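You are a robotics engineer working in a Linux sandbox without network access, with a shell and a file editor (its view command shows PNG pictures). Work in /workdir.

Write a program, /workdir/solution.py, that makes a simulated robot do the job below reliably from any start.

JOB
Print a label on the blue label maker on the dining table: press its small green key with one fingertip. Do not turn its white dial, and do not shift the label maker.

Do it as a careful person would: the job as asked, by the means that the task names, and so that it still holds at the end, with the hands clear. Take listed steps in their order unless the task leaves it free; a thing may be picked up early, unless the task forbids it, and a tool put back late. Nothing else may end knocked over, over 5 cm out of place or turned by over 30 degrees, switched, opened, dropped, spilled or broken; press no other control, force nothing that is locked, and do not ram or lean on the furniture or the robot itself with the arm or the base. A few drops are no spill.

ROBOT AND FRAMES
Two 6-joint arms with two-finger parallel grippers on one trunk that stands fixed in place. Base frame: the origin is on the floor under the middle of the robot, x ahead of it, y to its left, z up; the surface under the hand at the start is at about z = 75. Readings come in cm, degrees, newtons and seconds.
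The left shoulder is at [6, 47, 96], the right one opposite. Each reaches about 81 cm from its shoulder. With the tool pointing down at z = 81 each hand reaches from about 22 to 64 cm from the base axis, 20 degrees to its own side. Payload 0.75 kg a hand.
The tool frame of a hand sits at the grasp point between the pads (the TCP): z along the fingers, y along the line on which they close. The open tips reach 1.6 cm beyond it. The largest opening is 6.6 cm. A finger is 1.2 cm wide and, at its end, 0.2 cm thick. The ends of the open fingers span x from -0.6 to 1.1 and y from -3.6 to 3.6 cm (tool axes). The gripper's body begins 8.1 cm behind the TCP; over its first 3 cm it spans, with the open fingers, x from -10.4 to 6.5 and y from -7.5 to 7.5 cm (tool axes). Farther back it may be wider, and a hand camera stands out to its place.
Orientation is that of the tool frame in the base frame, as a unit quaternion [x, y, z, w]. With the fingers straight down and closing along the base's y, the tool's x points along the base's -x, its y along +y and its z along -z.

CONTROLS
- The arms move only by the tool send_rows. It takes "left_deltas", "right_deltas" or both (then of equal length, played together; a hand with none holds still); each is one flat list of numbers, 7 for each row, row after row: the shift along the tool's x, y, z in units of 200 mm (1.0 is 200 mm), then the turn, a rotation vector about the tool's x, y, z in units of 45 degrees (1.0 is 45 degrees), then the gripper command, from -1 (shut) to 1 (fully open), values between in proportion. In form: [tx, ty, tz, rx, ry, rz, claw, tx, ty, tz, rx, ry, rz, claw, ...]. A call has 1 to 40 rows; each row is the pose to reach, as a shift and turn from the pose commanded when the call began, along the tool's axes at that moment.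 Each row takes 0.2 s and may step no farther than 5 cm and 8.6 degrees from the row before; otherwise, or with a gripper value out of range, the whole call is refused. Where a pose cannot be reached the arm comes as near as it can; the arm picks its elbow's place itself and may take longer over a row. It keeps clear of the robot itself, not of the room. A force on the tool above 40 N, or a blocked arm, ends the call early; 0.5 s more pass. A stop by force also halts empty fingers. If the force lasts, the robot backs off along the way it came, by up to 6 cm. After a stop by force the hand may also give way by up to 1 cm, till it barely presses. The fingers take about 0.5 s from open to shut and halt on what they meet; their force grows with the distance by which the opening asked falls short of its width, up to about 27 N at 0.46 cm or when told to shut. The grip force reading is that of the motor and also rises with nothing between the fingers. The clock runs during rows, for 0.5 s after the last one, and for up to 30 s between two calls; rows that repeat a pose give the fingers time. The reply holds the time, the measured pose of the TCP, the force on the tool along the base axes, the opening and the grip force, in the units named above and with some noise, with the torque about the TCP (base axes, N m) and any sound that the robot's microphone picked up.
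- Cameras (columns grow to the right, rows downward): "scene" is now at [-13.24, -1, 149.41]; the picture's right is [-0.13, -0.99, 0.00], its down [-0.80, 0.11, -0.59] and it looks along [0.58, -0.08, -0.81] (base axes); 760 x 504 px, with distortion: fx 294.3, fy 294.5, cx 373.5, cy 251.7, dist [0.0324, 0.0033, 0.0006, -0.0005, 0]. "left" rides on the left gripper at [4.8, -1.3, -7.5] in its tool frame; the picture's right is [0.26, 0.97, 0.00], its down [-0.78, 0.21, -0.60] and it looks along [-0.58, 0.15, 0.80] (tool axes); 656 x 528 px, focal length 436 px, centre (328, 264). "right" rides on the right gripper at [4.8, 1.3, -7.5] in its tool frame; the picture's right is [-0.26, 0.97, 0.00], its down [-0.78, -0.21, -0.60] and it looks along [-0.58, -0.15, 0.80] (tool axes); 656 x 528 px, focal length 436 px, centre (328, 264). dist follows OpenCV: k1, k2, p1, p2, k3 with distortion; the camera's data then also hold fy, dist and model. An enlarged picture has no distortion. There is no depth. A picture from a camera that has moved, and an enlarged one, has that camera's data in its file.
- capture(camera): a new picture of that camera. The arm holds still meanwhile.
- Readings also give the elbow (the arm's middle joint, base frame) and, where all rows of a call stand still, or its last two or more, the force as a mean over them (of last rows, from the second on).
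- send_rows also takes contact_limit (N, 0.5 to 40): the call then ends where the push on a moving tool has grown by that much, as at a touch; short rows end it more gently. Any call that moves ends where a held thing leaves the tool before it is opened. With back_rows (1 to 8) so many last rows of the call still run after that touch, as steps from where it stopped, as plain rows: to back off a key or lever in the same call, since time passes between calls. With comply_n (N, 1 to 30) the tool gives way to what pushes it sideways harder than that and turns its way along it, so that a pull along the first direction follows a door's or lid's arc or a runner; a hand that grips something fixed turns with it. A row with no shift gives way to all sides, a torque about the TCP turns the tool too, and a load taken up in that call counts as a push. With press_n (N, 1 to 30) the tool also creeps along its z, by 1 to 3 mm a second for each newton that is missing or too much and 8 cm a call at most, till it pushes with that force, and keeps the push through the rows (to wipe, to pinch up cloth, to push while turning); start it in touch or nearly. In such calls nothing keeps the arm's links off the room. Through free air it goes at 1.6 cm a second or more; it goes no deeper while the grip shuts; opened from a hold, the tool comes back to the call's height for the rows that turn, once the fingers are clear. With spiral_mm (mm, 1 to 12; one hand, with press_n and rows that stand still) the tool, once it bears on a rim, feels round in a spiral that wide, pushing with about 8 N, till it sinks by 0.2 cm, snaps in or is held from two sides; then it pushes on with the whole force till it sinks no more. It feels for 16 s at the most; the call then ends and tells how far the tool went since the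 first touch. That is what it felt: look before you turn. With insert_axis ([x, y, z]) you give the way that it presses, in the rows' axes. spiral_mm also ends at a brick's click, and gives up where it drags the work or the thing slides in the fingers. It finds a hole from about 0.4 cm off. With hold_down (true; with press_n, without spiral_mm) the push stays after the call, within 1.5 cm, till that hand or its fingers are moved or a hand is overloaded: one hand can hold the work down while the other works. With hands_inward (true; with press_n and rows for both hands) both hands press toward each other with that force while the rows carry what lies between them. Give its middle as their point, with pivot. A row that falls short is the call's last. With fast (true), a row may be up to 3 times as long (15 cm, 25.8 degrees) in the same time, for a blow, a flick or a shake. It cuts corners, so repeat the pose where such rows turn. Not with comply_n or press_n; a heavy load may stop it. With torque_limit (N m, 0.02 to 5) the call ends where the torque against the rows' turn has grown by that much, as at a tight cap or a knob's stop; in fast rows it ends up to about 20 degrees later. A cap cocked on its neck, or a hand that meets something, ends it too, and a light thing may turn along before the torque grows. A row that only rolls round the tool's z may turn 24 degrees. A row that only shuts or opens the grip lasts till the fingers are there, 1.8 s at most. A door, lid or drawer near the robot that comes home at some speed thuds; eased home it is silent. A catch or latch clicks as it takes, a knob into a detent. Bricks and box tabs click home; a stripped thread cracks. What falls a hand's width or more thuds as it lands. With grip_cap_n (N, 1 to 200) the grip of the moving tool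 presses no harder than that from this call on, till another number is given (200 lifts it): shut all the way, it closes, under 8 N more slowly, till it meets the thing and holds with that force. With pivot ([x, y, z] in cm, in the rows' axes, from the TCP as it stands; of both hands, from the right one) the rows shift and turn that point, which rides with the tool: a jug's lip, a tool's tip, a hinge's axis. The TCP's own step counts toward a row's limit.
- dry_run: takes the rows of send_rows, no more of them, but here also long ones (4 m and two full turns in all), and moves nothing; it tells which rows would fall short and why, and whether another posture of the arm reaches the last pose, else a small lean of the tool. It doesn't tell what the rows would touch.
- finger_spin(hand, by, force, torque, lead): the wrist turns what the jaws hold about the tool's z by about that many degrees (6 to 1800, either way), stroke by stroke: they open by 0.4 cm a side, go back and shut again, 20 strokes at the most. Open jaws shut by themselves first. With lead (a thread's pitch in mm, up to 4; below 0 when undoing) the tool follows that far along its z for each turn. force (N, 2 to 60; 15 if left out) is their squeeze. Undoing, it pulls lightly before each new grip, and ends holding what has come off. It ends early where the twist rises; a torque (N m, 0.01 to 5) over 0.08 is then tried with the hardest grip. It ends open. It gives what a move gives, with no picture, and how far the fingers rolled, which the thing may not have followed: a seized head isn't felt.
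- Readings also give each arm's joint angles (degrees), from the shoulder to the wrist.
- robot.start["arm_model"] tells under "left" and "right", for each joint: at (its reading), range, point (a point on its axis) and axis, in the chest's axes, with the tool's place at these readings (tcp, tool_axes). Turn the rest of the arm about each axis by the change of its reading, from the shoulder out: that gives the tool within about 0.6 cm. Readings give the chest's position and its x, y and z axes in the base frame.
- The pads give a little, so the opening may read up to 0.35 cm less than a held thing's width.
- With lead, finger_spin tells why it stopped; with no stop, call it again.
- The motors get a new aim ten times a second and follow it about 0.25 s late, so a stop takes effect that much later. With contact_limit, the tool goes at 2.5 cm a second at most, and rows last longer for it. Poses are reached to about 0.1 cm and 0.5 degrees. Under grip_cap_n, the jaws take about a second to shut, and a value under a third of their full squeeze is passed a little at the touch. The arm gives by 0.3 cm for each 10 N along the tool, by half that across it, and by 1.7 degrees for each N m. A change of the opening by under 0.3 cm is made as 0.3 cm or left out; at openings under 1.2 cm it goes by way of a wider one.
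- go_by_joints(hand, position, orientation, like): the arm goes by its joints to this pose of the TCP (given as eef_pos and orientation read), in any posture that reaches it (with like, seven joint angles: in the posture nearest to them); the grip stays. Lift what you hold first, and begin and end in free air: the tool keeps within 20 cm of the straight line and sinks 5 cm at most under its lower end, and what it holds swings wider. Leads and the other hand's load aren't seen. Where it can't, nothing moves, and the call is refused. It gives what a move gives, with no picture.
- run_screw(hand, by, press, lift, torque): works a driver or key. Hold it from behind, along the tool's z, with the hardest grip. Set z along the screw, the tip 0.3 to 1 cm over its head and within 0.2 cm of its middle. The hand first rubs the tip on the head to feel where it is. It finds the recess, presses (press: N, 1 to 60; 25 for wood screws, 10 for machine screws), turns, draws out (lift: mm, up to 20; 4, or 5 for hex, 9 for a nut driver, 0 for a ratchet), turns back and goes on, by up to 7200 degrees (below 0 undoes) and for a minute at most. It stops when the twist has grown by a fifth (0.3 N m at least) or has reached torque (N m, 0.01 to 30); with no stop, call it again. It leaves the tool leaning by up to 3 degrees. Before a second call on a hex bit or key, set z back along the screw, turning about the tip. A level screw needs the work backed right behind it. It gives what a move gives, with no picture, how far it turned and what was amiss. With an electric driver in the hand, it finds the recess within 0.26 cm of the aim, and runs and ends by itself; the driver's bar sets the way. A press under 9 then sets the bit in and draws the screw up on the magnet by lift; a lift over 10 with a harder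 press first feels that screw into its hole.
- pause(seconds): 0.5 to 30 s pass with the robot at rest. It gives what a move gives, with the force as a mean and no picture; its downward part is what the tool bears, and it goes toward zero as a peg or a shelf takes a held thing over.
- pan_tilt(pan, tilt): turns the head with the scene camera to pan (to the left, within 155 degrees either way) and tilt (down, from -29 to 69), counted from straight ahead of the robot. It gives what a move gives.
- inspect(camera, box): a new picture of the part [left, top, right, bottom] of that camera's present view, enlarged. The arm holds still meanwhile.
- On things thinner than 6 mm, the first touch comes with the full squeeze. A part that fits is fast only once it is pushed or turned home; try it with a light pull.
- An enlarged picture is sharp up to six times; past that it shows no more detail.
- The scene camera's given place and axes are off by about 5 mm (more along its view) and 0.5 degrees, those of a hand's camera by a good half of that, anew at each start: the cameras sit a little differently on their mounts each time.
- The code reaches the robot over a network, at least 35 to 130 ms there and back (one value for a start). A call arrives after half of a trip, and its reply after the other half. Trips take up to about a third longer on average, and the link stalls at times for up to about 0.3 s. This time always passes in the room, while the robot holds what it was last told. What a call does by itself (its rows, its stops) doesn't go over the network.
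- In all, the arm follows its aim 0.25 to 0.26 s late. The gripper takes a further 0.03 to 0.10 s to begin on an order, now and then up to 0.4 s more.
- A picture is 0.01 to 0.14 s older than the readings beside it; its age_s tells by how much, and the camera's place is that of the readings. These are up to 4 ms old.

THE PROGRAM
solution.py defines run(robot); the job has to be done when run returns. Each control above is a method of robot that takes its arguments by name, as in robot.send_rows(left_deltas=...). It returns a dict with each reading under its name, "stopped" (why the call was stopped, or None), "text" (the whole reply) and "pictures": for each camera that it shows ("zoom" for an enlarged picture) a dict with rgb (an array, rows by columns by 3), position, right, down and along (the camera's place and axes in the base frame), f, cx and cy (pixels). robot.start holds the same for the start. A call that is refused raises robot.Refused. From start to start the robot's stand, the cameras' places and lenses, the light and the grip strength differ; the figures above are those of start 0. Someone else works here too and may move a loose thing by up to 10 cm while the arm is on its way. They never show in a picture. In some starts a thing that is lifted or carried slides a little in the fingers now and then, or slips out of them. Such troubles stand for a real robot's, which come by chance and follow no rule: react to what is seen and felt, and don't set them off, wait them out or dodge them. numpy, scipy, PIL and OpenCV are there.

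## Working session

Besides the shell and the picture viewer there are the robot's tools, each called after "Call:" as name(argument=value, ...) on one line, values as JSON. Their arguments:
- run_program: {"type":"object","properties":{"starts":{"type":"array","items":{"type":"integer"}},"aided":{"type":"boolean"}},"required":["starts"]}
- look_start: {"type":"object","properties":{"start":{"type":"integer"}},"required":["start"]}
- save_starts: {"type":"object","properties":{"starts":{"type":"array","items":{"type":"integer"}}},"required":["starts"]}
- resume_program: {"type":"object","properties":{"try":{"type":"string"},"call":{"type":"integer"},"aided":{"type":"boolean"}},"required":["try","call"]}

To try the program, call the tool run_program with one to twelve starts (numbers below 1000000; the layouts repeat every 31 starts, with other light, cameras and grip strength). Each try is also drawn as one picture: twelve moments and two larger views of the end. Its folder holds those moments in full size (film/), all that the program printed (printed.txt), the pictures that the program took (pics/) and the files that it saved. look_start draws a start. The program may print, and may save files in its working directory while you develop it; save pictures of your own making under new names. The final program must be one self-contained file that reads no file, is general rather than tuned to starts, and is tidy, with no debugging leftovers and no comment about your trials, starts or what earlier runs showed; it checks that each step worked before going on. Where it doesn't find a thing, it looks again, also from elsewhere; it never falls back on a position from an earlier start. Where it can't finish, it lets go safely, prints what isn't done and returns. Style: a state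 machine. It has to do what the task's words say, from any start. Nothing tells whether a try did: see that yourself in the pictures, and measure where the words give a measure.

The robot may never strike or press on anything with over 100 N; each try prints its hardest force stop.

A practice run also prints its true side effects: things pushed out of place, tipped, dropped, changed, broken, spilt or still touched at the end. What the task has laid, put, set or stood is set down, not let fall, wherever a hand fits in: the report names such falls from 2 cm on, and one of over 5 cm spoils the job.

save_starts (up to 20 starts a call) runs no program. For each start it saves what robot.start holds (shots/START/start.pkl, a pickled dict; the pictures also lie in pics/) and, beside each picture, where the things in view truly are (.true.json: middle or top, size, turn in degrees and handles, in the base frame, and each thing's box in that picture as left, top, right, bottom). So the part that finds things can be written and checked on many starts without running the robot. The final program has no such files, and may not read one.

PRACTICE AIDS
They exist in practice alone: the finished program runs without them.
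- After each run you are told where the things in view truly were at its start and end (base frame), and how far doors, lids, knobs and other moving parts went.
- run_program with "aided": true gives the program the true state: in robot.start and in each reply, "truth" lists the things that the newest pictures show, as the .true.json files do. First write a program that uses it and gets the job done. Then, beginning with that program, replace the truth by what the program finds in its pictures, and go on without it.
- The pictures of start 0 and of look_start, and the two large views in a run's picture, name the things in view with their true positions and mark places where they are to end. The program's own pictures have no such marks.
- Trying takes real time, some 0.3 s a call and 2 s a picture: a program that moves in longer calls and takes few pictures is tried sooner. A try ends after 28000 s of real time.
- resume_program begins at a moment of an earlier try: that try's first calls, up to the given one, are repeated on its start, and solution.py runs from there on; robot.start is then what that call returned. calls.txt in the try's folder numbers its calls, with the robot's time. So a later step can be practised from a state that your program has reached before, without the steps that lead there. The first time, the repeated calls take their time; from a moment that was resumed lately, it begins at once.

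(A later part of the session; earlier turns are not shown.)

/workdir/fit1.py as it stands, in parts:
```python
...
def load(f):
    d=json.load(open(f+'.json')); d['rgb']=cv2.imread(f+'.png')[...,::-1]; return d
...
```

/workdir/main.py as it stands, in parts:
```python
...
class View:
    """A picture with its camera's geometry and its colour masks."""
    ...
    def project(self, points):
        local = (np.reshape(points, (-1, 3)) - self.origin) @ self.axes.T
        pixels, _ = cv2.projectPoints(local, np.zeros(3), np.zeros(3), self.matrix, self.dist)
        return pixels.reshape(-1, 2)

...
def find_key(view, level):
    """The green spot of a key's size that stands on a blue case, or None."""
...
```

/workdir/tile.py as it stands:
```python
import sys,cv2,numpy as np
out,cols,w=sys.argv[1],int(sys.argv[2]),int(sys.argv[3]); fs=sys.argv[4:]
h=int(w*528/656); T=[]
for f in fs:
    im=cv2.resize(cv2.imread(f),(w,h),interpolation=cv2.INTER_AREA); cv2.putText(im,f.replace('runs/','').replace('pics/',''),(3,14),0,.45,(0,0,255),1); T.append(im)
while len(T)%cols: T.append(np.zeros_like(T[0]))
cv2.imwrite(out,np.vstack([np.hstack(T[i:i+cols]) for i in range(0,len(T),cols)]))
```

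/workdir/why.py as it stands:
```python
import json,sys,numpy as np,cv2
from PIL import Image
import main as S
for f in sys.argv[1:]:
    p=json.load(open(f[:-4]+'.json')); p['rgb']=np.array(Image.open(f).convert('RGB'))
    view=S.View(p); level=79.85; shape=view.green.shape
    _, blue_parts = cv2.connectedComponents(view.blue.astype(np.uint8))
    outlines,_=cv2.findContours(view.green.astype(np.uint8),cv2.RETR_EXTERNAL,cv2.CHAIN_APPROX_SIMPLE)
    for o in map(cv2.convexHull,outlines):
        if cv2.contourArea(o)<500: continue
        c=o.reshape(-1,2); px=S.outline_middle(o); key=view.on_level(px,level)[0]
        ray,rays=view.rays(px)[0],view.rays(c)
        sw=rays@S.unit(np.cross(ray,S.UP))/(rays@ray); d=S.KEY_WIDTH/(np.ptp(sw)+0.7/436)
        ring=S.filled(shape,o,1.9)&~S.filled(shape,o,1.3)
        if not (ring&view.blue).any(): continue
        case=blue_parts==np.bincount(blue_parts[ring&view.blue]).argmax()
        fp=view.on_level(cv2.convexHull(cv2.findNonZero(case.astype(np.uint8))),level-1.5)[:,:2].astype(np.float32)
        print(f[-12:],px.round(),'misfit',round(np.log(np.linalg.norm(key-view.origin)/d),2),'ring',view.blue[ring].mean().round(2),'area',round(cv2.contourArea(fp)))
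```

View /workdir/t.png

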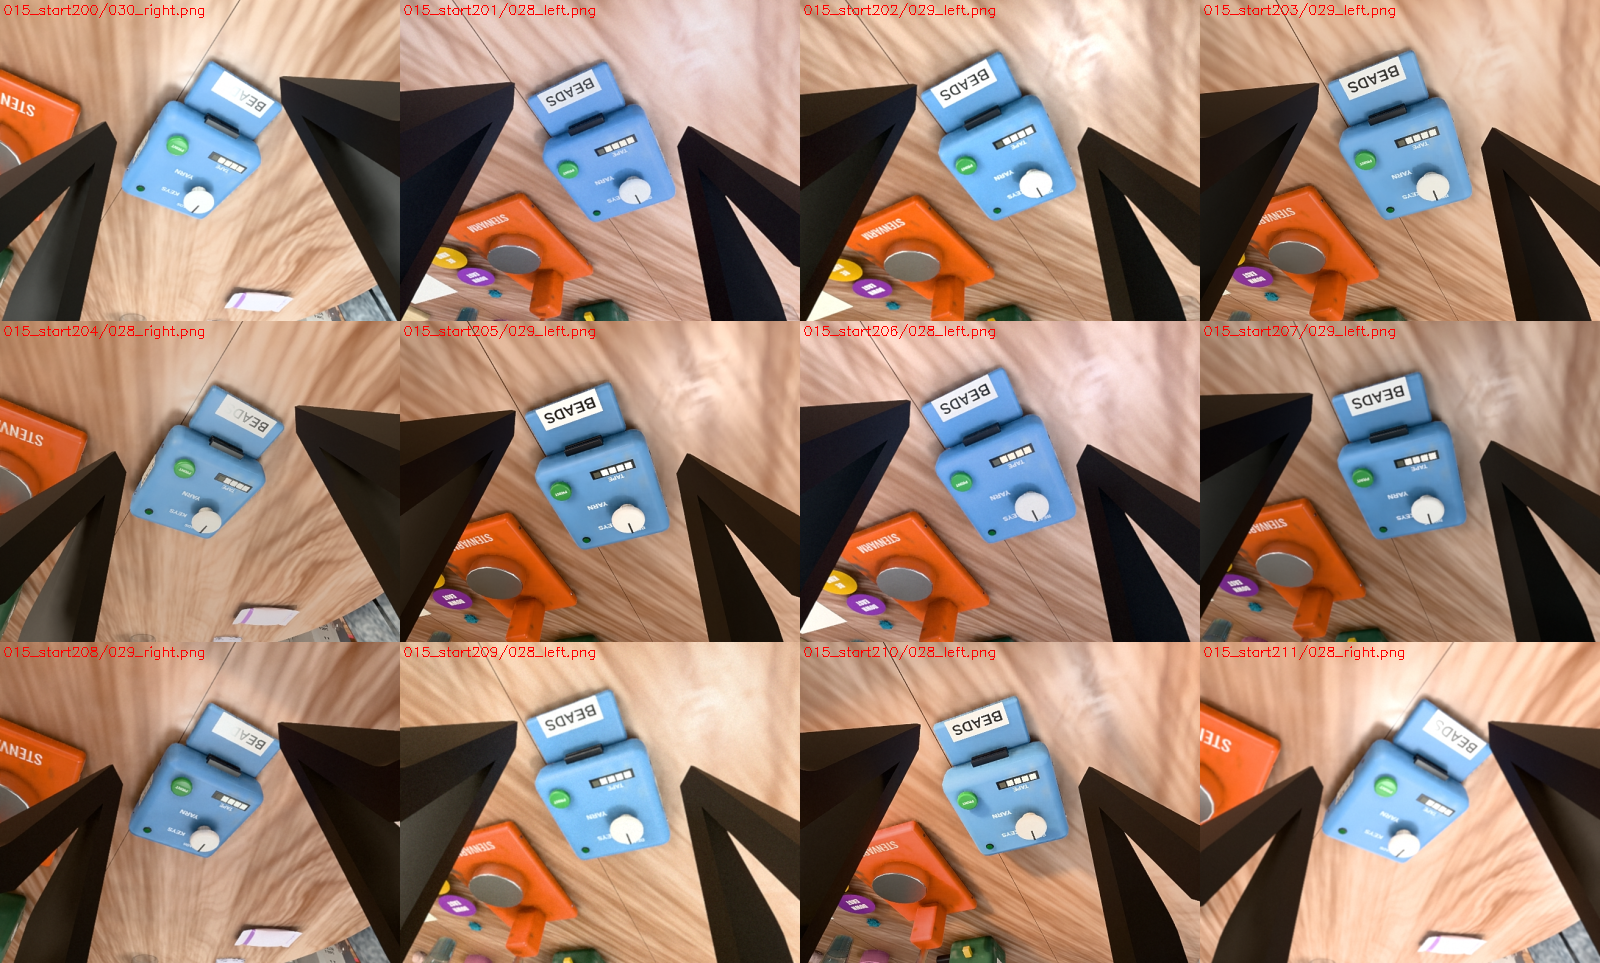

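Call:
run_program(starts=[1500,4321,8642,16001,33333,64206,90210,150151,271828,314159,606060,850003])

```text
start 1500: the program ran to its end; ended at 27 s after 25 calls; force stops 0; side effects: none; picture: runs/016_start1500/film.png
truly, at the start (base frame, cm): label maker print button middle [51.5, 4.5, 79.4], slid to -0.0 (shut 0.0, open 0.3); label word dial middle [56.5, 10.0, 80.3], turned to 0.0 degrees (shut 0.0, open 120.0); label maker middle [53.0, 8.0, 77.0], turned -90.0 degrees; badge blank middle [55.0, -25.5, 75.4], turned -90.0 degrees; badge press lever middle [68.9, -12.0, 95.2], turned to -0.0 degrees (shut 0.0, open 78.0); badge press middle [66.0, -12.0, 79.1], turned -90.0 degrees; badge blank middle [62.2, -25.5, 75.4], turned -90.0 degrees; rubber stamp middle [55.0, -36.0, 78.1], turned -90.0 degrees; badge blank middle [69.4, -25.5, 75.4], turned -90.0 degrees; ink pad middle [55.0, -44.0, 75.7], turned 0.0 degrees; paper offcut middle [77.0, -27.5, 75.4], turned 0.0 degrees
truly, at the end (base frame, cm): label maker print button middle [51.5, 4.6, 79.4], slid to -0.0 (shut 0.0, open 0.3); label word dial middle [56.5, 10.0, 80.3], turned to 0.0 degrees (shut 0.0, open 120.0); badge blank middle [55.0, -25.5, 75.4], turned -90.0 degrees; rubber stamp middle [55.0, -36.0, 78.1], turned -90.0 degrees; label maker middle [53.0, 8.0, 77.0], turned -90.0 degrees; ink pad middle [55.0, -44.0, 75.7], turned 0.0 degrees; badge blank middle [62.2, -25.5, 75.4], turned -90.0 degrees; badge press lever middle [68.9, -12.0, 95.2], turned to -0.0 degrees (shut 0.0, open 78.0)
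truly, parts that move: label maker print button slides from 0 (shut) to 3 (open) mm: -0 at the start, -0 to 2.4 on the way, -0 at the end; label word dial turns from 0 (shut) to 120 (open) degrees: 0 at the start, 0 to 0 on the way, 0 at the end; badge press lever turns from 0 (shut) to 78 (open) degrees: -0 at the start, -0 to -0 on the way, -0 at the end; crank lantern switch turns from 0 (shut) to 44 (open) degrees: -0 at the start, -0 to -0 on the way, -0 at the end
Key at [51.6  3.9 79.8]; the left fingertip is 1.0 cm over it and 0.1 cm to the side.
Pressed; the key clicked, force reading 6.2 N.
A label of 15 cm2 has come out.
Done: the label is printed.

start 4321: the program ran to its end; ended at 25 s after 26 calls; force stops 0; side effects: none; picture: runs/016_start4321/film.png
truly, at the start (base frame, cm): label maker print button middle [51.5, 4.5, 79.4], slid to -0.0 (shut 0.0, open 0.3); label word dial middle [56.5, 10.0, 80.3], turned to 0.0 degrees (shut 0.0, open 120.0); badge blank middle [55.0, -25.5, 75.4], turned -90.0 degrees; badge press lever middle [68.9, -12.0, 95.2], turned to -0.0 degrees (shut 0.0, open 78.0); rubber stamp middle [55.0, -36.0, 78.1], turned -90.0 degrees; badge blank middle [62.2, -25.5, 75.4], turned -90.0 degrees; badge press middle [66.0, -12.0, 79.1], turned -90.0 degrees; label maker middle [53.0, 8.0, 77.0], turned -90.0 degrees; badge blank middle [69.4, -25.5, 75.4], turned -90.0 degrees; ink pad middle [55.0, -44.0, 75.7], turned 0.0 degrees; greeting card middle [69.0, -40.0, 75.0], turned -90.0 degrees; rechargeable battery middle [57.0, -51.0, 75.7], turned 90.0 degrees; paper offcut middle [77.0, -27.5, 75.4], turned 0.0 degrees
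truly, at the end (base frame, cm): label maker print button middle [51.5, 4.5, 79.4], slid to -0.0 (shut 0.0, open 0.3); label word dial middle [56.5, 10.0, 80.3], turned to 0.0 degrees (shut 0.0, open 120.0); badge blank middle [55.0, -25.5, 75.4], turned -90.0 degrees; rubber stamp middle [55.0, -36.0, 78.1], turned -90.0 degrees; label maker middle [53.0, 8.0, 77.0], turned -90.0 degrees; ink pad middle [55.0, -44.0, 75.7], turned 0.0 degrees; badge blank middle [62.2, -25.5, 75.4], turned -90.0 degrees; badge press lever middle [68.9, -12.0, 95.2], turned to -0.0 degrees (shut 0.0, open 78.0); rechargeable battery middle [57.0, -51.0, 75.7], turned 90.0 degrees
truly, parts that move: label maker print button slides from 0 (shut) to 3 (open) mm: -0 at the start, -0 to 2.4 on the way, -0 at the end; label word dial turns from 0 (shut) to 120 (open) degrees: 0 at the start, 0 to 0 on the way, 0 at the end; badge press lever turns from 0 (shut) to 78 (open) degrees: -0 at the start, -0 to -0 on the way, -0 at the end; crank lantern switch turns from 0 (shut) to 44 (open) degrees: -0 at the start, -0 to -0 on the way, -0 at the end
Key at [51.5  3.9 79.9]; the left fingertip is 1.2 cm over it and 0.0 cm to the side.
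Pressed; the key clicked, force reading 8.1 N.
A label of 15 cm2 has come out.
Done: the label is printed.

start 8642: the program ran to its end; ended at 26 s after 26 calls; force stops 0; side effects: none; picture: runs/016_start8642/film.png
truly, at the start (base frame, cm): label maker print button middle [56.5, 9.5, 79.4], slid to -0.0 (shut 0.0, open 0.3); label word dial middle [61.5, 15.0, 80.3], turned to 0.0 degrees (shut 0.0, open 120.0); badge blank middle [60.0, -20.5, 75.4], turned -90.0 degrees; label maker middle [58.0, 13.0, 77.0], turned -90.0 degrees; rubber stamp middle [60.0, -31.0, 78.1], turned -90.0 degrees; badge press lever middle [73.9, -7.0, 95.2], turned to -0.0 degrees (shut 0.0, open 78.0); badge blank middle [67.2, -20.5, 75.4], turned -90.0 degrees; badge press middle [71.0, -7.0, 79.1], turned -90.0 degrees; ink pad middle [60.0, -39.0, 75.7], turned 0.0 degrees; badge blank middle [74.4, -20.5, 75.4], turned -90.0 degrees; rechargeable battery middle [62.0, -46.0, 75.7], turned 90.0 degrees
truly, at the end (base frame, cm): label maker print button middle [56.5, 9.5, 79.4], slid to -0.0 (shut 0.0, open 0.3); label word dial middle [61.5, 15.0, 80.3], turned to 0.0 degrees (shut 0.0, open 120.0); rubber stamp middle [60.0, -31.0, 78.1], turned -90.0 degrees; label maker middle [58.0, 13.0, 77.0], turned -90.0 degrees; badge blank middle [60.0, -20.5, 75.4], turned -90.0 degrees; ink pad middle [60.0, -39.0, 75.7], turned 0.0 degrees
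truly, parts that move: label maker print button slides from 0 (shut) to 3 (open) mm: -0 at the start, -0 to 2.4 on the way, -0 at the end; label word dial turns from 0 (shut) to 120 (open) degrees: 0 at the start, 0 to 0 on the way, 0 at the end; badge press lever turns from 0 (shut) to 78 (open) degrees: -0 at the start, -0 to -0 on the way, -0 at the end; crank lantern switch turns from 0 (shut) to 44 (open) degrees: -0 at the start, -0 to -0 on the way, -0 at the end
Key at [56.6  9.9 79.6]; the left fingertip is 1.2 cm over it and 0.1 cm to the side.
Pressed; the key clicked, force reading 8.0 N.
A label of 15 cm2 has come out.
Done: the label is printed.

start 16001: the program ran to its end; ended at 24 s after 24 calls; force stops 0; side effects: none; picture: runs/016_start16001/film.png
truly, at the start (base frame, cm): label maker print button middle [56.5, 9.5, 79.4], slid to -0.0 (shut 0.0, open 0.3); label word dial middle [61.5, 15.0, 80.3], turned to 0.0 degrees (shut 0.0, open 120.0); badge blank middle [60.0, -20.5, 75.4], turned -90.0 degrees; rubber stamp middle [60.0, -31.0, 78.1], turned -90.0 degrees; label maker middle [58.0, 13.0, 77.0], turned -90.0 degrees; badge press lever middle [73.9, -7.0, 95.2], turned to -0.0 degrees (shut 0.0, open 78.0); badge blank middle [67.2, -20.5, 75.4], turned -90.0 degrees; badge press middle [71.0, -7.0, 79.1], turned -90.0 degrees; ink pad middle [60.0, -39.0, 75.7], turned 0.0 degrees; badge blank middle [74.4, -20.5, 75.4], turned -90.0 degrees
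truly, at the end (base frame, cm): label maker print button middle [56.5, 9.5, 79.4], slid to -0.0 (shut 0.0, open 0.3); label word dial middle [61.5, 15.0, 80.3], turned to 0.0 degrees (shut 0.0, open 120.0); label maker middle [58.0, 13.0, 77.0], turned -90.0 degrees; rubber stamp middle [60.0, -31.0, 78.1], turned -90.0 degrees; badge blank middle [60.0, -20.5, 75.4], turned -90.0 degrees; ink pad middle [60.0, -39.0, 75.7], turned 0.0 degrees
truly, parts that move: label maker print button slides from 0 (shut) to 3 (open) mm: -0 at the start, -0 to 2.4 on the way, -0 at the end; label word dial turns from 0 (shut) to 120 (open) degrees: 0 at the start, 0 to 0 on the way, 0 at the end; badge press lever turns from 0 (shut) to 78 (open) degrees: -0 at the start, -0 to -0 on the way, -0 at the end; crank lantern switch turns from 0 (shut) to 44 (open) degrees: -0 at the start, -0 to -0 on the way, -0 at the end
Key at [56.4  9.6 79.8]; the left fingertip is 1.4 cm over it and 0.1 cm to the side.
Pressed; the key clicked, force reading 5.7 N.
A label of 15 cm2 has come out.
Done: the label is printed.

start 33333: the program ran to its end; ended at 26 s after 23 calls; force stops 0; side effects: none; picture: runs/016_start33333/film.png
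truly, at the start (base frame, cm): label maker print button middle [51.5, 4.5, 79.4], slid to -0.0 (shut 0.0, open 0.3); label word dial middle [56.5, 10.0, 80.3], turned to 0.0 degrees (shut 0.0, open 120.0); label maker middle [53.0, 8.0, 77.0], turned -90.0 degrees; badge press lever middle [68.9, -12.0, 95.2], turned to -0.0 degrees (shut 0.0, open 78.0); badge blank middle [55.0, -25.5, 75.4], turned -90.0 degrees; badge press middle [66.0, -12.0, 79.1], turned -90.0 degrees; badge blank middle [62.2, -25.5, 75.4], turned -90.0 degrees; rubber stamp middle [55.0, -36.0, 78.1], turned -90.0 degrees
truly, at the end (base frame, cm): label maker print button middle [51.5, 4.5, 79.4], slid to -0.0 (shut 0.0, open 0.3); label word dial middle [56.5, 10.0, 80.3], turned to 0.0 degrees (shut 0.0, open 120.0); label maker middle [53.0, 8.0, 77.0], turned -90.0 degrees; badge blank middle [55.0, -25.5, 75.4], turned -90.0 degrees; rubber stamp middle [55.0, -36.0, 78.1], turned -90.0 degrees
truly, parts that move: label maker print button slides from 0 (shut) to 3 (open) mm: -0 at the start, -0 to 2.2 on the way, -0 at the end; label word dial turns from 0 (shut) to 120 (open) degrees: 0 at the start, 0 to 0 on the way, 0 at the end; badge press lever turns from 0 (shut) to 78 (open) degrees: -0 at the start, -0 to -0 on the way, -0 at the end; crank lantern switch turns from 0 (shut) to 44 (open) degrees: -0 at the start, -0 to -0 on the way, -0 at the end
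Key at [51.8  5.1 79.6]; the left fingertip is 1.0 cm over it and 0.1 cm to the side.
Pressed; the key clicked, force reading 5.9 N.
A label of 16 cm2 has come out.
Done: the label is printed.

start 64206: the program ran to its end; ended at 25 s after 25 calls; force stops 0; side effects: none; picture: runs/016_start64206/film.png
truly, at the start (base frame, cm): label maker print button middle [56.5, 9.5, 79.4], slid to -0.0 (shut 0.0, open 0.3); label word dial middle [61.5, 15.0, 80.3], turned to 0.0 degrees (shut 0.0, open 120.0); badge blank middle [60.0, -20.5, 75.4], turned -90.0 degrees; label maker middle [58.0, 13.0, 77.0], turned -90.0 degrees; badge press lever middle [73.9, -7.0, 95.2], turned to -0.0 degrees (shut 0.0, open 78.0); badge blank middle [67.2, -20.5, 75.4], turned -90.0 degrees; badge press middle [71.0, -7.0, 79.1], turned -90.0 degrees; rubber stamp middle [60.0, -31.0, 78.1], turned -90.0 degrees; badge blank middle [74.4, -20.5, 75.4], turned -90.0 degrees; ink pad middle [60.0, -39.0, 75.7], turned 0.0 degrees
truly, at the end (base frame, cm): label maker print button middle [56.5, 9.5, 79.4], slid to -0.0 (shut 0.0, open 0.3); label word dial middle [61.5, 15.0, 80.3], turned to 0.0 degrees (shut 0.0, open 120.0); label maker middle [58.0, 13.0, 77.0], turned -90.0 degrees; rubber stamp middle [60.0, -31.0, 78.1], turned -90.0 degrees; badge blank middle [60.0, -20.5, 75.4], turned -90.0 degrees; ink pad middle [60.0, -39.0, 75.7], turned 0.0 degrees
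truly, parts that move: label maker print button slides from 0 (shut) to 3 (open) mm: -0 at the start, -0 to 2.6 on the way, -0 at the end; label word dial turns from 0 (shut) to 120 (open) degrees: 0 at the start, 0 to 0 on the way, 0 at the end; badge press lever turns from 0 (shut) to 78 (open) degrees: -0 at the start, -0 to -0 on the way, -0 at the end; crank lantern switch turns from 0 (shut) to 44 (open) degrees: -0 at the start, -0 to -0 on the way, -0 at the end
Key at [56.4  9.6 79.7]; the left fingertip is 1.1 cm over it and 0.1 cm to the side.
Pressed; the key clicked, force reading 6.8 N.
A label of 15 cm2 has come out.
Done: the label is printed.

start 90210: the program ran to its end; ended at 25 s after 25 calls; force stops 0; side effects: none; picture: runs/016_start90210/film.png
truly, at the start (base frame, cm): label maker print button middle [51.5, 4.5, 79.4], slid to -0.0 (shut 0.0, open 0.3); label word dial middle [56.5, 10.0, 80.3], turned to 0.0 degrees (shut 0.0, open 120.0); label maker middle [53.0, 8.0, 77.0], turned -90.0 degrees; badge blank middle [55.0, -25.5, 75.4], turned -90.0 degrees; badge press lever middle [68.9, -12.0, 95.2], turned to -0.0 degrees (shut 0.0, open 78.0); rubber stamp middle [55.0, -36.0, 78.1], turned -90.0 degrees; badge blank middle [62.2, -25.5, 75.4], turned -90.0 degrees; badge press middle [66.0, -12.0, 79.1], turned -90.0 degrees
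truly, at the end (base frame, cm): label maker print button middle [51.5, 4.5, 79.4], slid to -0.0 (shut 0.0, open 0.3); label word dial middle [56.5, 10.0, 80.3], turned to 0.0 degrees (shut 0.0, open 120.0); badge blank middle [55.0, -25.5, 75.4], turned -90.0 degrees; label maker middle [53.0, 8.0, 77.0], turned -90.0 degrees; rubber stamp middle [55.0, -36.0, 78.1], turned -90.0 degrees; badge press lever middle [68.9, -12.0, 95.2], turned to -0.0 degrees (shut 0.0, open 78.0); badge blank middle [62.2, -25.5, 75.4], turned -90.0 degrees; ink pad middle [55.0, -44.0, 75.7], turned 0.0 degrees
truly, parts that move: label maker print button slides from 0 (shut) to 3 (open) mm: -0 at the start, -0 to 2.6 on the way, -0 at the end; label word dial turns from 0 (shut) to 120 (open) degrees: 0 at the start, 0 to 0 on the way, 0 at the end; badge press lever turns from 0 (shut) to 78 (open) degrees: -0 at the start, -0 to -0 on the way, -0 at the end; crank lantern switch turns from 0 (shut) to 44 (open) degrees: -0 at the start, -0 to -0 on the way, -0 at the end
Key at [51.7  4.4 79.7]; the left fingertip is 1.0 cm over it and 0.1 cm to the side.
Pressed; the key clicked, force reading 6.8 N.
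A label of 14 cm2 has come out.
Done: the label is printed.

start 150151: the program ran to its end; ended at 25 s after 22 calls; force stops 0; side effects: none; picture: runs/016_start150151/film.png
truly, at the start (base frame, cm): label maker print button middle [51.5, -0.5, 79.4], slid to -0.0 (shut 0.0, open 0.3); label word dial middle [56.5, 5.0, 80.3], turned to 0.0 degrees (shut 0.0, open 120.0); label maker middle [53.0, 3.0, 77.0], turned -90.0 degrees; badge press lever middle [68.9, -17.0, 95.2], turned to -0.0 degrees (shut 0.0, open 78.0); badge blank middle [55.0, -30.5, 75.4], turned -90.0 degrees; badge press middle [66.0, -17.0, 79.1], turned -90.0 degrees; badge blank middle [62.2, -30.5, 75.4], turned -90.0 degrees; rubber stamp middle [55.0, -41.0, 78.1], turned -90.0 degrees
truly, at the end (base frame, cm): label maker print button middle [51.5, -0.5, 79.4], slid to -0.0 (shut 0.0, open 0.3); label word dial middle [56.5, 5.0, 80.3], turned to 0.0 degrees (shut 0.0, open 120.0); badge blank middle [55.0, -30.5, 75.4], turned -90.0 degrees; label maker middle [53.0, 3.0, 77.0], turned -90.0 degrees; rubber stamp middle [55.0, -41.0, 78.1], turned -90.0 degrees; badge press lever middle [68.9, -17.0, 95.2], turned to -0.0 degrees (shut 0.0, open 78.0)
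truly, parts that move: label maker print button slides from 0 (shut) to 3 (open) mm: -0 at the start, -0 to 1.9 on the way, -0 at the end; label word dial turns from 0 (shut) to 120 (open) degrees: 0 at the start, 0 to 0 on the way, 0 at the end; badge press lever turns from 0 (shut) to 78 (open) degrees: -0 at the start, -0 to -0 on the way, -0 at the end; crank lantern switch turns from 0 (shut) to 44 (open) degrees: -0 at the start, -0 to -0 on the way, -0 at the end
Key at [51.7 -0.9 79.1]; the right fingertip is 1.0 cm over it and 0.2 cm to the side.
Pressed; the key clicked, force reading 6.4 N.
A label of 14 cm2 has come out.
Done: the label is printed.

start 271828: the program ran to its end; ended at 29 s after 28 calls; force stops 0; side effects: none; picture: runs/016_start271828/film.png
truly, at the start (base frame, cm): label maker print button middle [51.5, 4.5, 79.4], slid to -0.0 (shut 0.0, open 0.3); label word dial middle [56.5, 10.0, 80.3], turned to 0.0 degrees (shut 0.0, open 120.0); label maker middle [53.0, 8.0, 77.0], turned -90.0 degrees; badge blank middle [55.0, -25.5, 75.4], turned -90.0 degrees; badge press lever middle [68.9, -12.0, 95.2], turned to -0.0 degrees (shut 0.0, open 78.0); rubber stamp middle [55.0, -36.0, 78.1], turned -90.0 degrees; badge blank middle [62.2, -25.5, 75.4], turned -90.0 degrees; badge press middle [66.0, -12.0, 79.1], turned -90.0 degrees
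truly, at the end (base frame, cm): label maker print button middle [51.5, 4.5, 79.4], slid to -0.0 (shut 0.0, open 0.3); label word dial middle [56.5, 10.0, 80.3], turned to 0.0 degrees (shut 0.0, open 120.0); badge blank middle [55.0, -25.5, 75.4], turned -90.0 degrees; label maker middle [53.0, 8.0, 77.0], turned -90.0 degrees; rubber stamp middle [55.0, -36.0, 78.1], turned -90.0 degrees; badge press lever middle [68.9, -12.0, 95.2], turned to -0.0 degrees (shut 0.0, open 78.0); badge blank middle [62.2, -25.5, 75.4], turned -90.0 degrees; ink pad middle [55.0, -44.0, 75.7], turned 0.0 degrees
truly, parts that move: label maker print button slides from 0 (shut) to 3 (open) mm: -0 at the start, -0 to 1.9 on the way, -0 at the end; label word dial turns from 0 (shut) to 120 (open) degrees: 0 at the start, 0 to 0 on the way, 0 at the end; badge press lever turns from 0 (shut) to 78 (open) degrees: -0 at the start, -0 to -0 on the way, -0 at the end; crank lantern switch turns from 0 (shut) to 44 (open) degrees: -0 at the start, -0 to -0 on the way, -0 at the end
The label maker is off the middle of the view; following it.
Key at [51.4  3.9 80. ]; the left fingertip is 1.4 cm over it and 0.1 cm to the side.
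Pressed; the key clicked, force reading 7.0 N.
A label of 15 cm2 has come out.
Done: the label is printed.

start 314159: the program ran to its end; ended at 28 s after 28 calls; force stops 0; side effects: none; picture: runs/016_start314159/film.png
truly, at the start (base frame, cm): label maker print button middle [56.5, 9.5, 79.4], slid to -0.0 (shut 0.0, open 0.3); label word dial middle [61.5, 15.0, 80.3], turned to 0.0 degrees (shut 0.0, open 120.0); label maker middle [58.0, 13.0, 77.0], turned -90.0 degrees; badge blank middle [60.0, -20.5, 75.4], turned -90.0 degrees; badge press lever middle [73.9, -7.0, 95.2], turned to -0.0 degrees (shut 0.0, open 78.0); rubber stamp middle [60.0, -31.0, 78.1], turned -90.0 degrees; badge blank middle [67.2, -20.5, 75.4], turned -90.0 degrees
truly, at the end (base frame, cm): label maker print button middle [56.5, 9.5, 79.4], slid to -0.0 (shut 0.0, open 0.3); label word dial middle [61.5, 15.0, 80.3], turned to 0.0 degrees (shut 0.0, open 120.0); label maker middle [58.0, 13.0, 77.0], turned -90.0 degrees; badge blank middle [60.0, -20.5, 75.4], turned -90.0 degrees; rubber stamp middle [60.0, -31.0, 78.1], turned -90.0 degrees
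truly, parts that move: label maker print button slides from 0 (shut) to 3 (open) mm: -0 at the start, -0 to 2.1 on the way, -0 at the end; label word dial turns from 0 (shut) to 120 (open) degrees: 0 at the start, 0 to 0 on the way, 0 at the end; badge press lever turns from 0 (shut) to 78 (open) degrees: -0 at the start, -0 to -0 on the way, -0 at the end; crank lantern switch turns from 0 (shut) to 44 (open) degrees: -0 at the start, -0 to -0 on the way, -0 at the end
Key at [56.5  9.6 79.6]; the left fingertip is 1.1 cm over it and 0.1 cm to the side.
Pressed; the key clicked, force reading 6.8 N.
A label of 15 cm2 has come out.
Done: the label is printed.

start 606060: the program ran to its end; ended at 41 s after 36 calls; force stops 0; side effects: none; picture: runs/016_start606060/film.png
truly, at the start (base frame, cm): label maker print button middle [51.5, -0.5, 79.4], slid to -0.0 (shut 0.0, open 0.3); label word dial middle [56.5, 5.0, 80.3], turned to 0.0 degrees (shut 0.0, open 120.0); badge press lever middle [68.9, -17.0, 95.2], turned to -0.0 degrees (shut 0.0, open 78.0); badge blank middle [55.0, -30.5, 75.4], turned -90.0 degrees; label maker middle [53.0, 3.0, 77.0], turned -90.0 degrees; rubber stamp middle [55.0, -41.0, 78.1], turned -90.0 degrees; badge blank middle [62.2, -30.5, 75.4], turned -90.0 degrees; badge press middle [66.0, -17.0, 79.1], turned -90.0 degrees; badge blank middle [69.4, -30.5, 75.4], turned -90.0 degrees; ink pad middle [55.0, -49.0, 75.7], turned 0.0 degrees
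truly, at the end (base frame, cm): label maker print button middle [51.5, -0.5, 79.4], slid to -0.0 (shut 0.0, open 0.3); label word dial middle [56.5, 5.0, 80.3], turned to 0.0 degrees (shut 0.0, open 120.0); badge blank middle [55.0, -30.5, 75.4], turned -90.0 degrees; rubber stamp middle [55.0, -41.0, 78.1], turned -90.0 degrees; label maker middle [53.0, 3.0, 77.0], turned -90.0 degrees; badge press lever middle [68.9, -17.0, 95.2], turned to -0.0 degrees (shut 0.0, open 78.0); badge blank middle [62.2, -30.5, 75.4], turned -90.0 degrees
truly, parts that move: label maker print button slides from 0 (shut) to 3 (open) mm: -0 at the start, -0 to 2.2 on the way, -0 at the end; label word dial turns from 0 (shut) to 120 (open) degrees: 0 at the start, 0 to 0 on the way, 0 at the end; badge press lever turns from 0 (shut) to 78 (open) degrees: -0 at the start, -0 to -0 on the way, -0 at the end; crank lantern switch turns from 0 (shut) to 44 (open) degrees: -0 at the start, -0 to -0 on the way, -0 at the end
Key at [51.3  0.1 80.7]; the right fingertip is 1.0 cm over it and 0.1 cm to the side.
Pressed; the key clicked, force reading 6.6 N.
examine: the hand camera does not see the key.
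examine: the hand camera does not see the key.
A label of 17 cm2 has come out.
Done: the label is printed.

start 850003: the program ran to its end; ended at 25 s after 22 calls; force stops 0; side effects: none; picture: runs/016_start850003/film.png
truly, at the start (base frame, cm): label maker print button middle [51.5, -0.5, 79.4], slid to -0.0 (shut 0.0, open 0.3); label word dial middle [56.5, 5.0, 80.3], turned to 0.0 degrees (shut 0.0, open 120.0); label maker middle [53.0, 3.0, 77.0], turned -90.0 degrees; badge press lever middle [68.9, -17.0, 95.2], turned to -0.0 degrees (shut 0.0, open 78.0); badge blank middle [55.0, -30.5, 75.4], turned -90.0 degrees; badge press middle [66.0, -17.0, 79.1], turned -90.0 degrees; badge blank middle [62.2, -30.5, 75.4], turned -90.0 degrees
truly, at the end (base frame, cm): label maker print button middle [51.5, -0.5, 79.4], slid to -0.0 (shut 0.0, open 0.3); label word dial middle [56.5, 5.0, 80.3], turned to 0.0 degrees (shut 0.0, open 120.0); badge blank middle [55.0, -30.5, 75.4], turned -90.0 degrees; label maker middle [53.0, 3.0, 77.0], turned -90.0 degrees; rubber stamp middle [55.0, -41.0, 78.1], turned -90.0 degrees; badge press lever middle [68.9, -17.0, 95.2], turned to -0.0 degrees (shut 0.0, open 78.0)
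truly, parts that move: label maker print button slides from 0 (shut) to 3 (open) mm: -0 at the start, -0 to 1.8 on the way, -0 at the end; label word dial turns from 0 (shut) to 120 (open) degrees: 0 at the start, 0 to 0 on the way, 0 at the end; badge press lever turns from 0 (shut) to 78 (open) degrees: -0 at the start, -0 to -0 on the way, -0 at the end
Key at [51.7 -0.5 79.8]; the right fingertip is 1.0 cm over it and 0.1 cm to the side.
Pressed; the key clicked, force reading 5.8 N.
A label of 15 cm2 has come out.
Done: the label is printed.
```

```bash
cd /workdir && ls runs/016_start606060/pics/*.png | xargs -n1 basename | tr '\n' ' '; python3 tile.py t.png 3 520 $(ls runs/016_start606060/pics/*_right.png runs/016_start606060/pics/*_left.png | grep -v 000_left | sort); python3 why.py $(ls runs/016_start606060/pics/*_right.png)
```

```text
000_left.png 000_right.png 000_scene.png 004_right.png 006_right.png 008_right.png 011_right.png 013_right.png 029_right.png 033_scene.png 035_right.png 039_scene.png 041_right.png 04_right.png [328. 260.] misfit 0.05 ring 0.94 area 246
06_right.png [374. 140.] misfit 0.08 ring 0.97 area 263
08_right.png [422.  48.] misfit 0.06 ring 0.91 area 213
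11_right.png [452.  71.] misfit 0.07 ring 1.0 area 221
13_right.png [462.  91.] misfit 0.08 ring 0.9 area 222
29_right.png [295. 225.] misfit 0.03 ring 0.3 area 227
35_right.png [317. 266.] misfit 0.06 ring 0.42 area 245
41_right.png [321. 265.] misfit 0.04 ring 1.0 area 247
```

View /workdir/t.png

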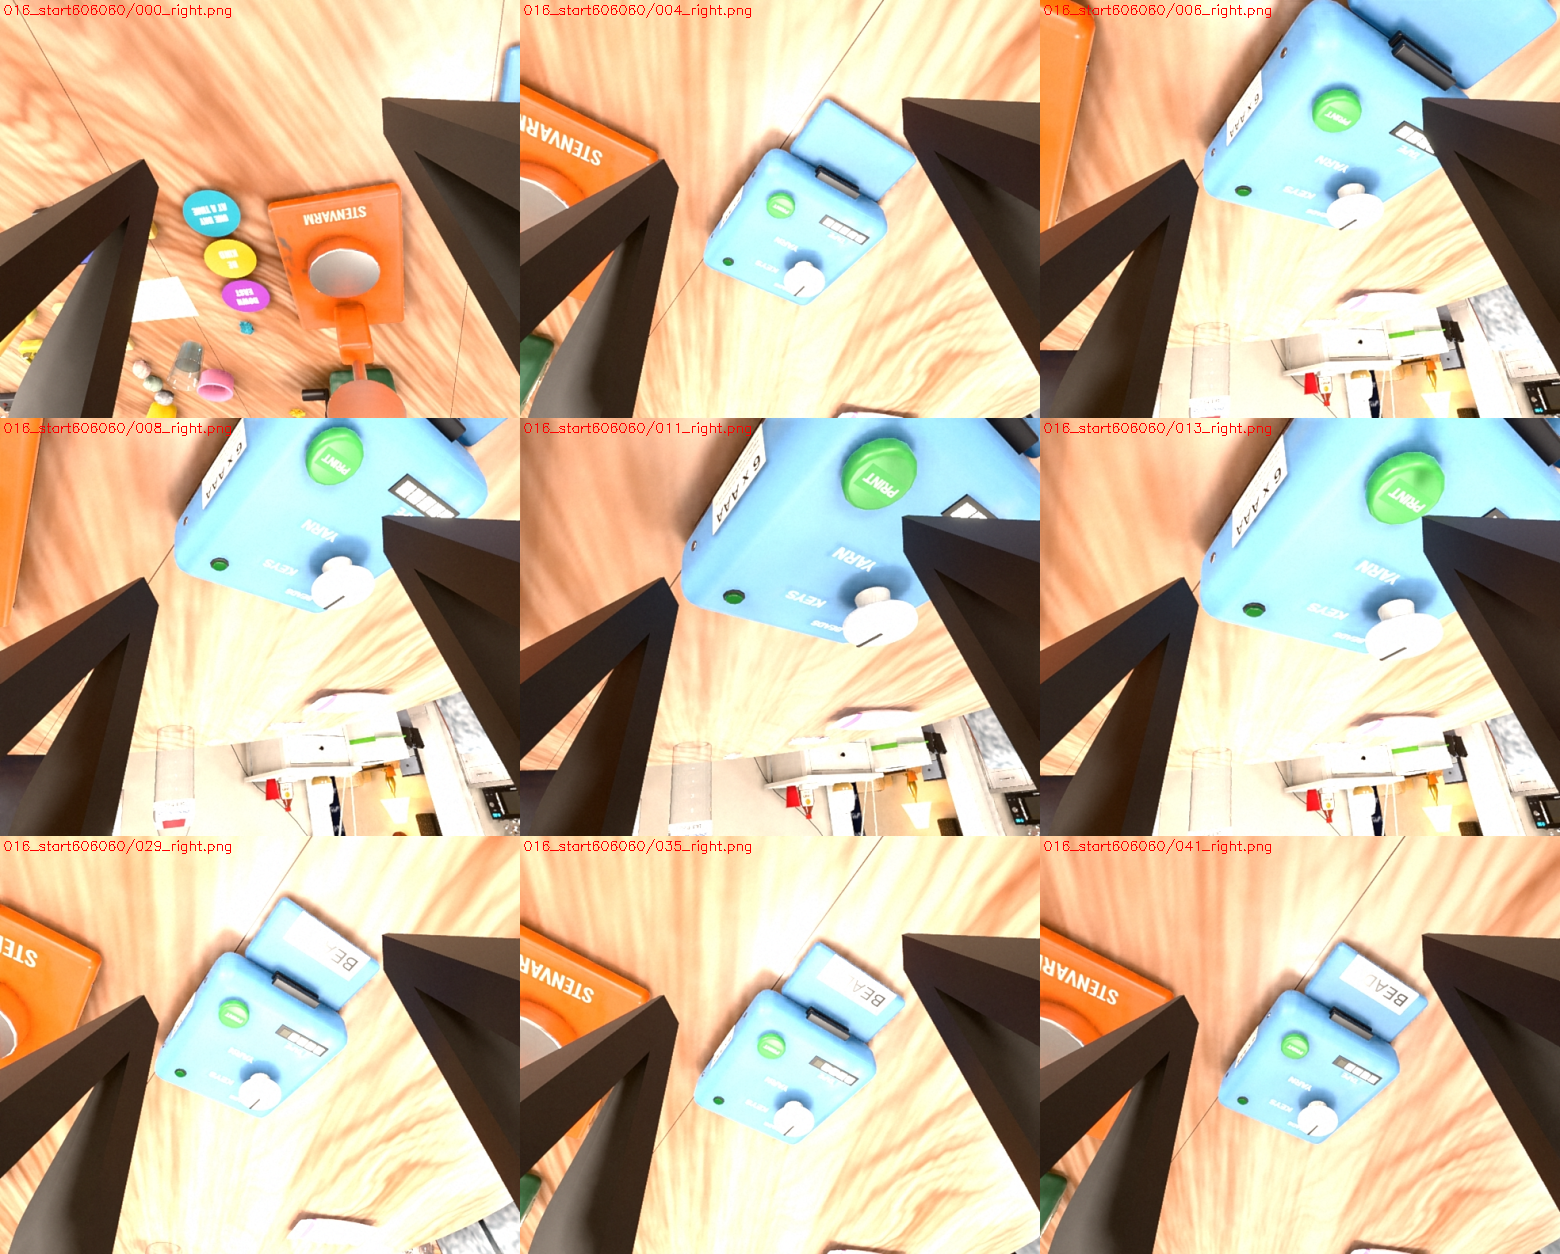

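```bash
cd /workdir && cp main.py main_v3.py && cat > expo.py <<'E'
import json,glob,numpy as np,cv2
from PIL import Image
import main as S
rows=[]
for d in sorted(glob.glob('runs/01[2356]_*')):
    fs=[f for f in sorted(glob.glob(d+'/pics/*.png')) if 'scene' not in f and '000_' not in f and 'zoom' not in f]
    f=fs[0]; p=json.load(open(f[:-4]+'.json')); p['rgb']=np.array(Image.open(f).convert('RGB'))
    v=S.View(p); g=S.find_key(v,79.4); u=v.project(g.key)[0]
    yy,xx=np.mgrid[:v.value.shape[0],:v.value.shape[1]]; r=np.hypot(xx-u[0],yy-u[1])
    out=[]
    for m in ((r>22)&(r<32),r<13):
        c=np.median(p['rgb'][m],0); h=cv2.cvtColor((c/255).astype(np.float32)[None,None],cv2.COLOR_RGB2HSV)[0,0]; out.append((c.astype(int),h))
    rows.append((out[0][1][1],d[5:],f[-9:-4],out))
for r in sorted(rows,key=lambda r:r[0]): print(r[1].ljust(16),r[2],*[f'{c} h{h[0]:.0f} s{h[1]:.2f} v{h[2]:.2f}' for c,h in r[3]],sep='  ')
E
python3 expo.py
```

```text
016_start606060   right  [205 255 255] h180 s0.20 v1.00  [182 255 177] h116 s0.31 v1.00
016_start64206    _left  [172 211 255] h212 s0.33 v1.00  [126 239 134] h124 s0.47 v0.94
016_start4321     _left  [168 207 251] h212 s0.33 v0.98  [117 236 124] h124 s0.50 v0.93
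015_start211      right  [164 211 255] h209 s0.36 v1.00  [157 237 165] h126 s0.34 v0.93
015_start200      right  [155 212 255] h206 s0.39 v1.00  [140 239 159] h132 s0.41 v0.94
012_start107      right  [151 200 254] h211 s0.41 v1.00  [141 223 152] h128 s0.37 v0.87
015_start210      _left  [129 178 218] h207 s0.41 v0.85  [ 86 179  85] h119 s0.53 v0.70
013_start24680    _left  [133 180 225] h209 s0.41 v0.88  [ 85 181  90] h123 s0.53 v0.71
015_start204      right  [117 162 199] h207 s0.41 v0.78  [101 170 103] h121 s0.40 v0.67
013_start3571     right  [132 173 225] h214 s0.41 v0.88  [117 201 143] h139 s0.42 v0.79
012_start111      right  [146 201 249] h208 s0.41 v0.98  [126 215 133] h125 s0.41 v0.84
013_start2048     right  [123 169 212] h209 s0.42 v0.83  [113 182 120] h126 s0.38 v0.71
015_start209      _left  [144 209 254] h205 s0.43 v1.00  [104 216 114] h125 s0.52 v0.85
013_start999998   _left  [132 189 233] h206 s0.43 v0.91  [ 84 183  86] h121 s0.54 v0.72
016_start16001    _left  [128 179 227] h209 s0.44 v0.89  [ 89 180  93] h123 s0.51 v0.71
015_start208      right  [111 154 197] h210 s0.44 v0.77  [ 92 156  96] h124 s0.41 v0.61
013_start131313   _left  [123 178 222] h207 s0.45 v0.87  [ 82 176  84] h121 s0.53 v0.69
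016_start850003   right  [121 172 223] h210 s0.46 v0.87  [107 185 122] h132 s0.42 v0.73
013_start777777   right  [136 197 255] h209 s0.47 v1.00  [107 200 122] h130 s0.46 v0.78
015_start203      _left  [117 172 220] h208 s0.47 v0.86  [ 80 174  88] h125 s0.54 v0.68
012_start103      _left  [128 184 241] h210 s0.47 v0.95  [ 90 200 114] h133 s0.55 v0.78
012_start106      _left  [121 178 228] h208 s0.47 v0.89  [ 82 178  90] h125 s0.54 v0.70
016_start271828   _left  [134 200 254] h207 s0.47 v1.00  [ 89 205 111] h131 s0.57 v0.80
013_start420424   _left  [114 166 217] h210 s0.47 v0.85  [ 70 164  82] h128 s0.57 v0.64
015_start205      _left  [ 93 137 178] h209 s0.48 v0.70  [ 56 134  61] h124 s0.58 v0.53
016_start90210    _left  [116 173 223] h208 s0.48 v0.87  [ 75 172  84] h126 s0.56 v0.67
012_start110      _left  [111 160 217] h212 s0.49 v0.85  [ 78 170  99] h134 s0.54 v0.67
012_start104      _left  [115 174 225] h208 s0.49 v0.88  [ 69 170  83] h128 s0.59 v0.67
015_start201      _left  [125 177 247] h214 s0.49 v0.97  [ 85 193 118] h138 s0.56 v0.76
013_start12345    _left  [ 89 137 177] h207 s0.50 v0.69  [ 51 134  58] h125 s0.62 v0.53
016_start8642     _left  [ 95 146 189] h207 s0.50 v0.74  [ 58 143  68] h127 s0.59 v0.56
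015_start206      _left  [121 174 241] h214 s0.50 v0.95  [ 75 182 105] h137 s0.59 v0.71
013_start5006     _left  [105 159 211] h209 s0.50 v0.83  [ 70 157  81] h128 s0.56 v0.62
015_start202      _left  [125 194 252] h207 s0.50 v0.99  [ 80 191  99] h130 s0.58 v0.75
012_start108      _left  [114 173 230] h209 s0.50 v0.90  [ 73 173  89] h130 s0.58 v0.68
016_start33333    _left  [ 96 148 194] h208 s0.51 v0.76  [ 58 144  69] h128 s0.60 v0.56
012_start102      _left  [ 93 143 188] h208 s0.51 v0.74  [ 58 140  68] h127 s0.59 v0.55
013_start7789     _left  [111 173 227] h208 s0.51 v0.89  [ 71 173  87] h129 s0.59 v0.68
013_start98767    _left  [108 165 225] h211 s0.52 v0.88  [ 70 164  89] h132 s0.57 v0.64
012_start100      _left  [113 174 236] h210 s0.52 v0.93  [ 73 172  91] h131 s0.58 v0.67
013_start55502    _left  [121 188 253] h210 s0.52 v0.99  [ 79 189 101] h132 s0.58 v0.74
016_start150151   right  [118 178 247] h212 s0.52 v0.97  [ 98 194 129] h139 s0.49 v0.76
012_start101      _left  [101 160 216] h209 s0.53 v0.85  [ 61 155  79] h131 s0.61 v0.61
016_start1500     _left  [102 158 220] h212 s0.54 v0.86  [ 65 155  84] h133 s0.58 v0.61
015_start207      _left  [ 93 150 202] h209 s0.54 v0.79  [ 58 149  74] h131 s0.61 v0.58
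012_start105      _left  [ 89 142 197] h211 s0.55 v0.77  [ 48 137  69] h134 s0.65 v0.54
012_start109      _left  [ 99 161 223] h210 s0.56 v0.87  [ 59 159  85] h136 s0.63 v0.62
016_start314159   _left  [ 80 137 196] h211 s0.59 v0.77  [ 48 138  74] h137 s0.65 v0.54
```

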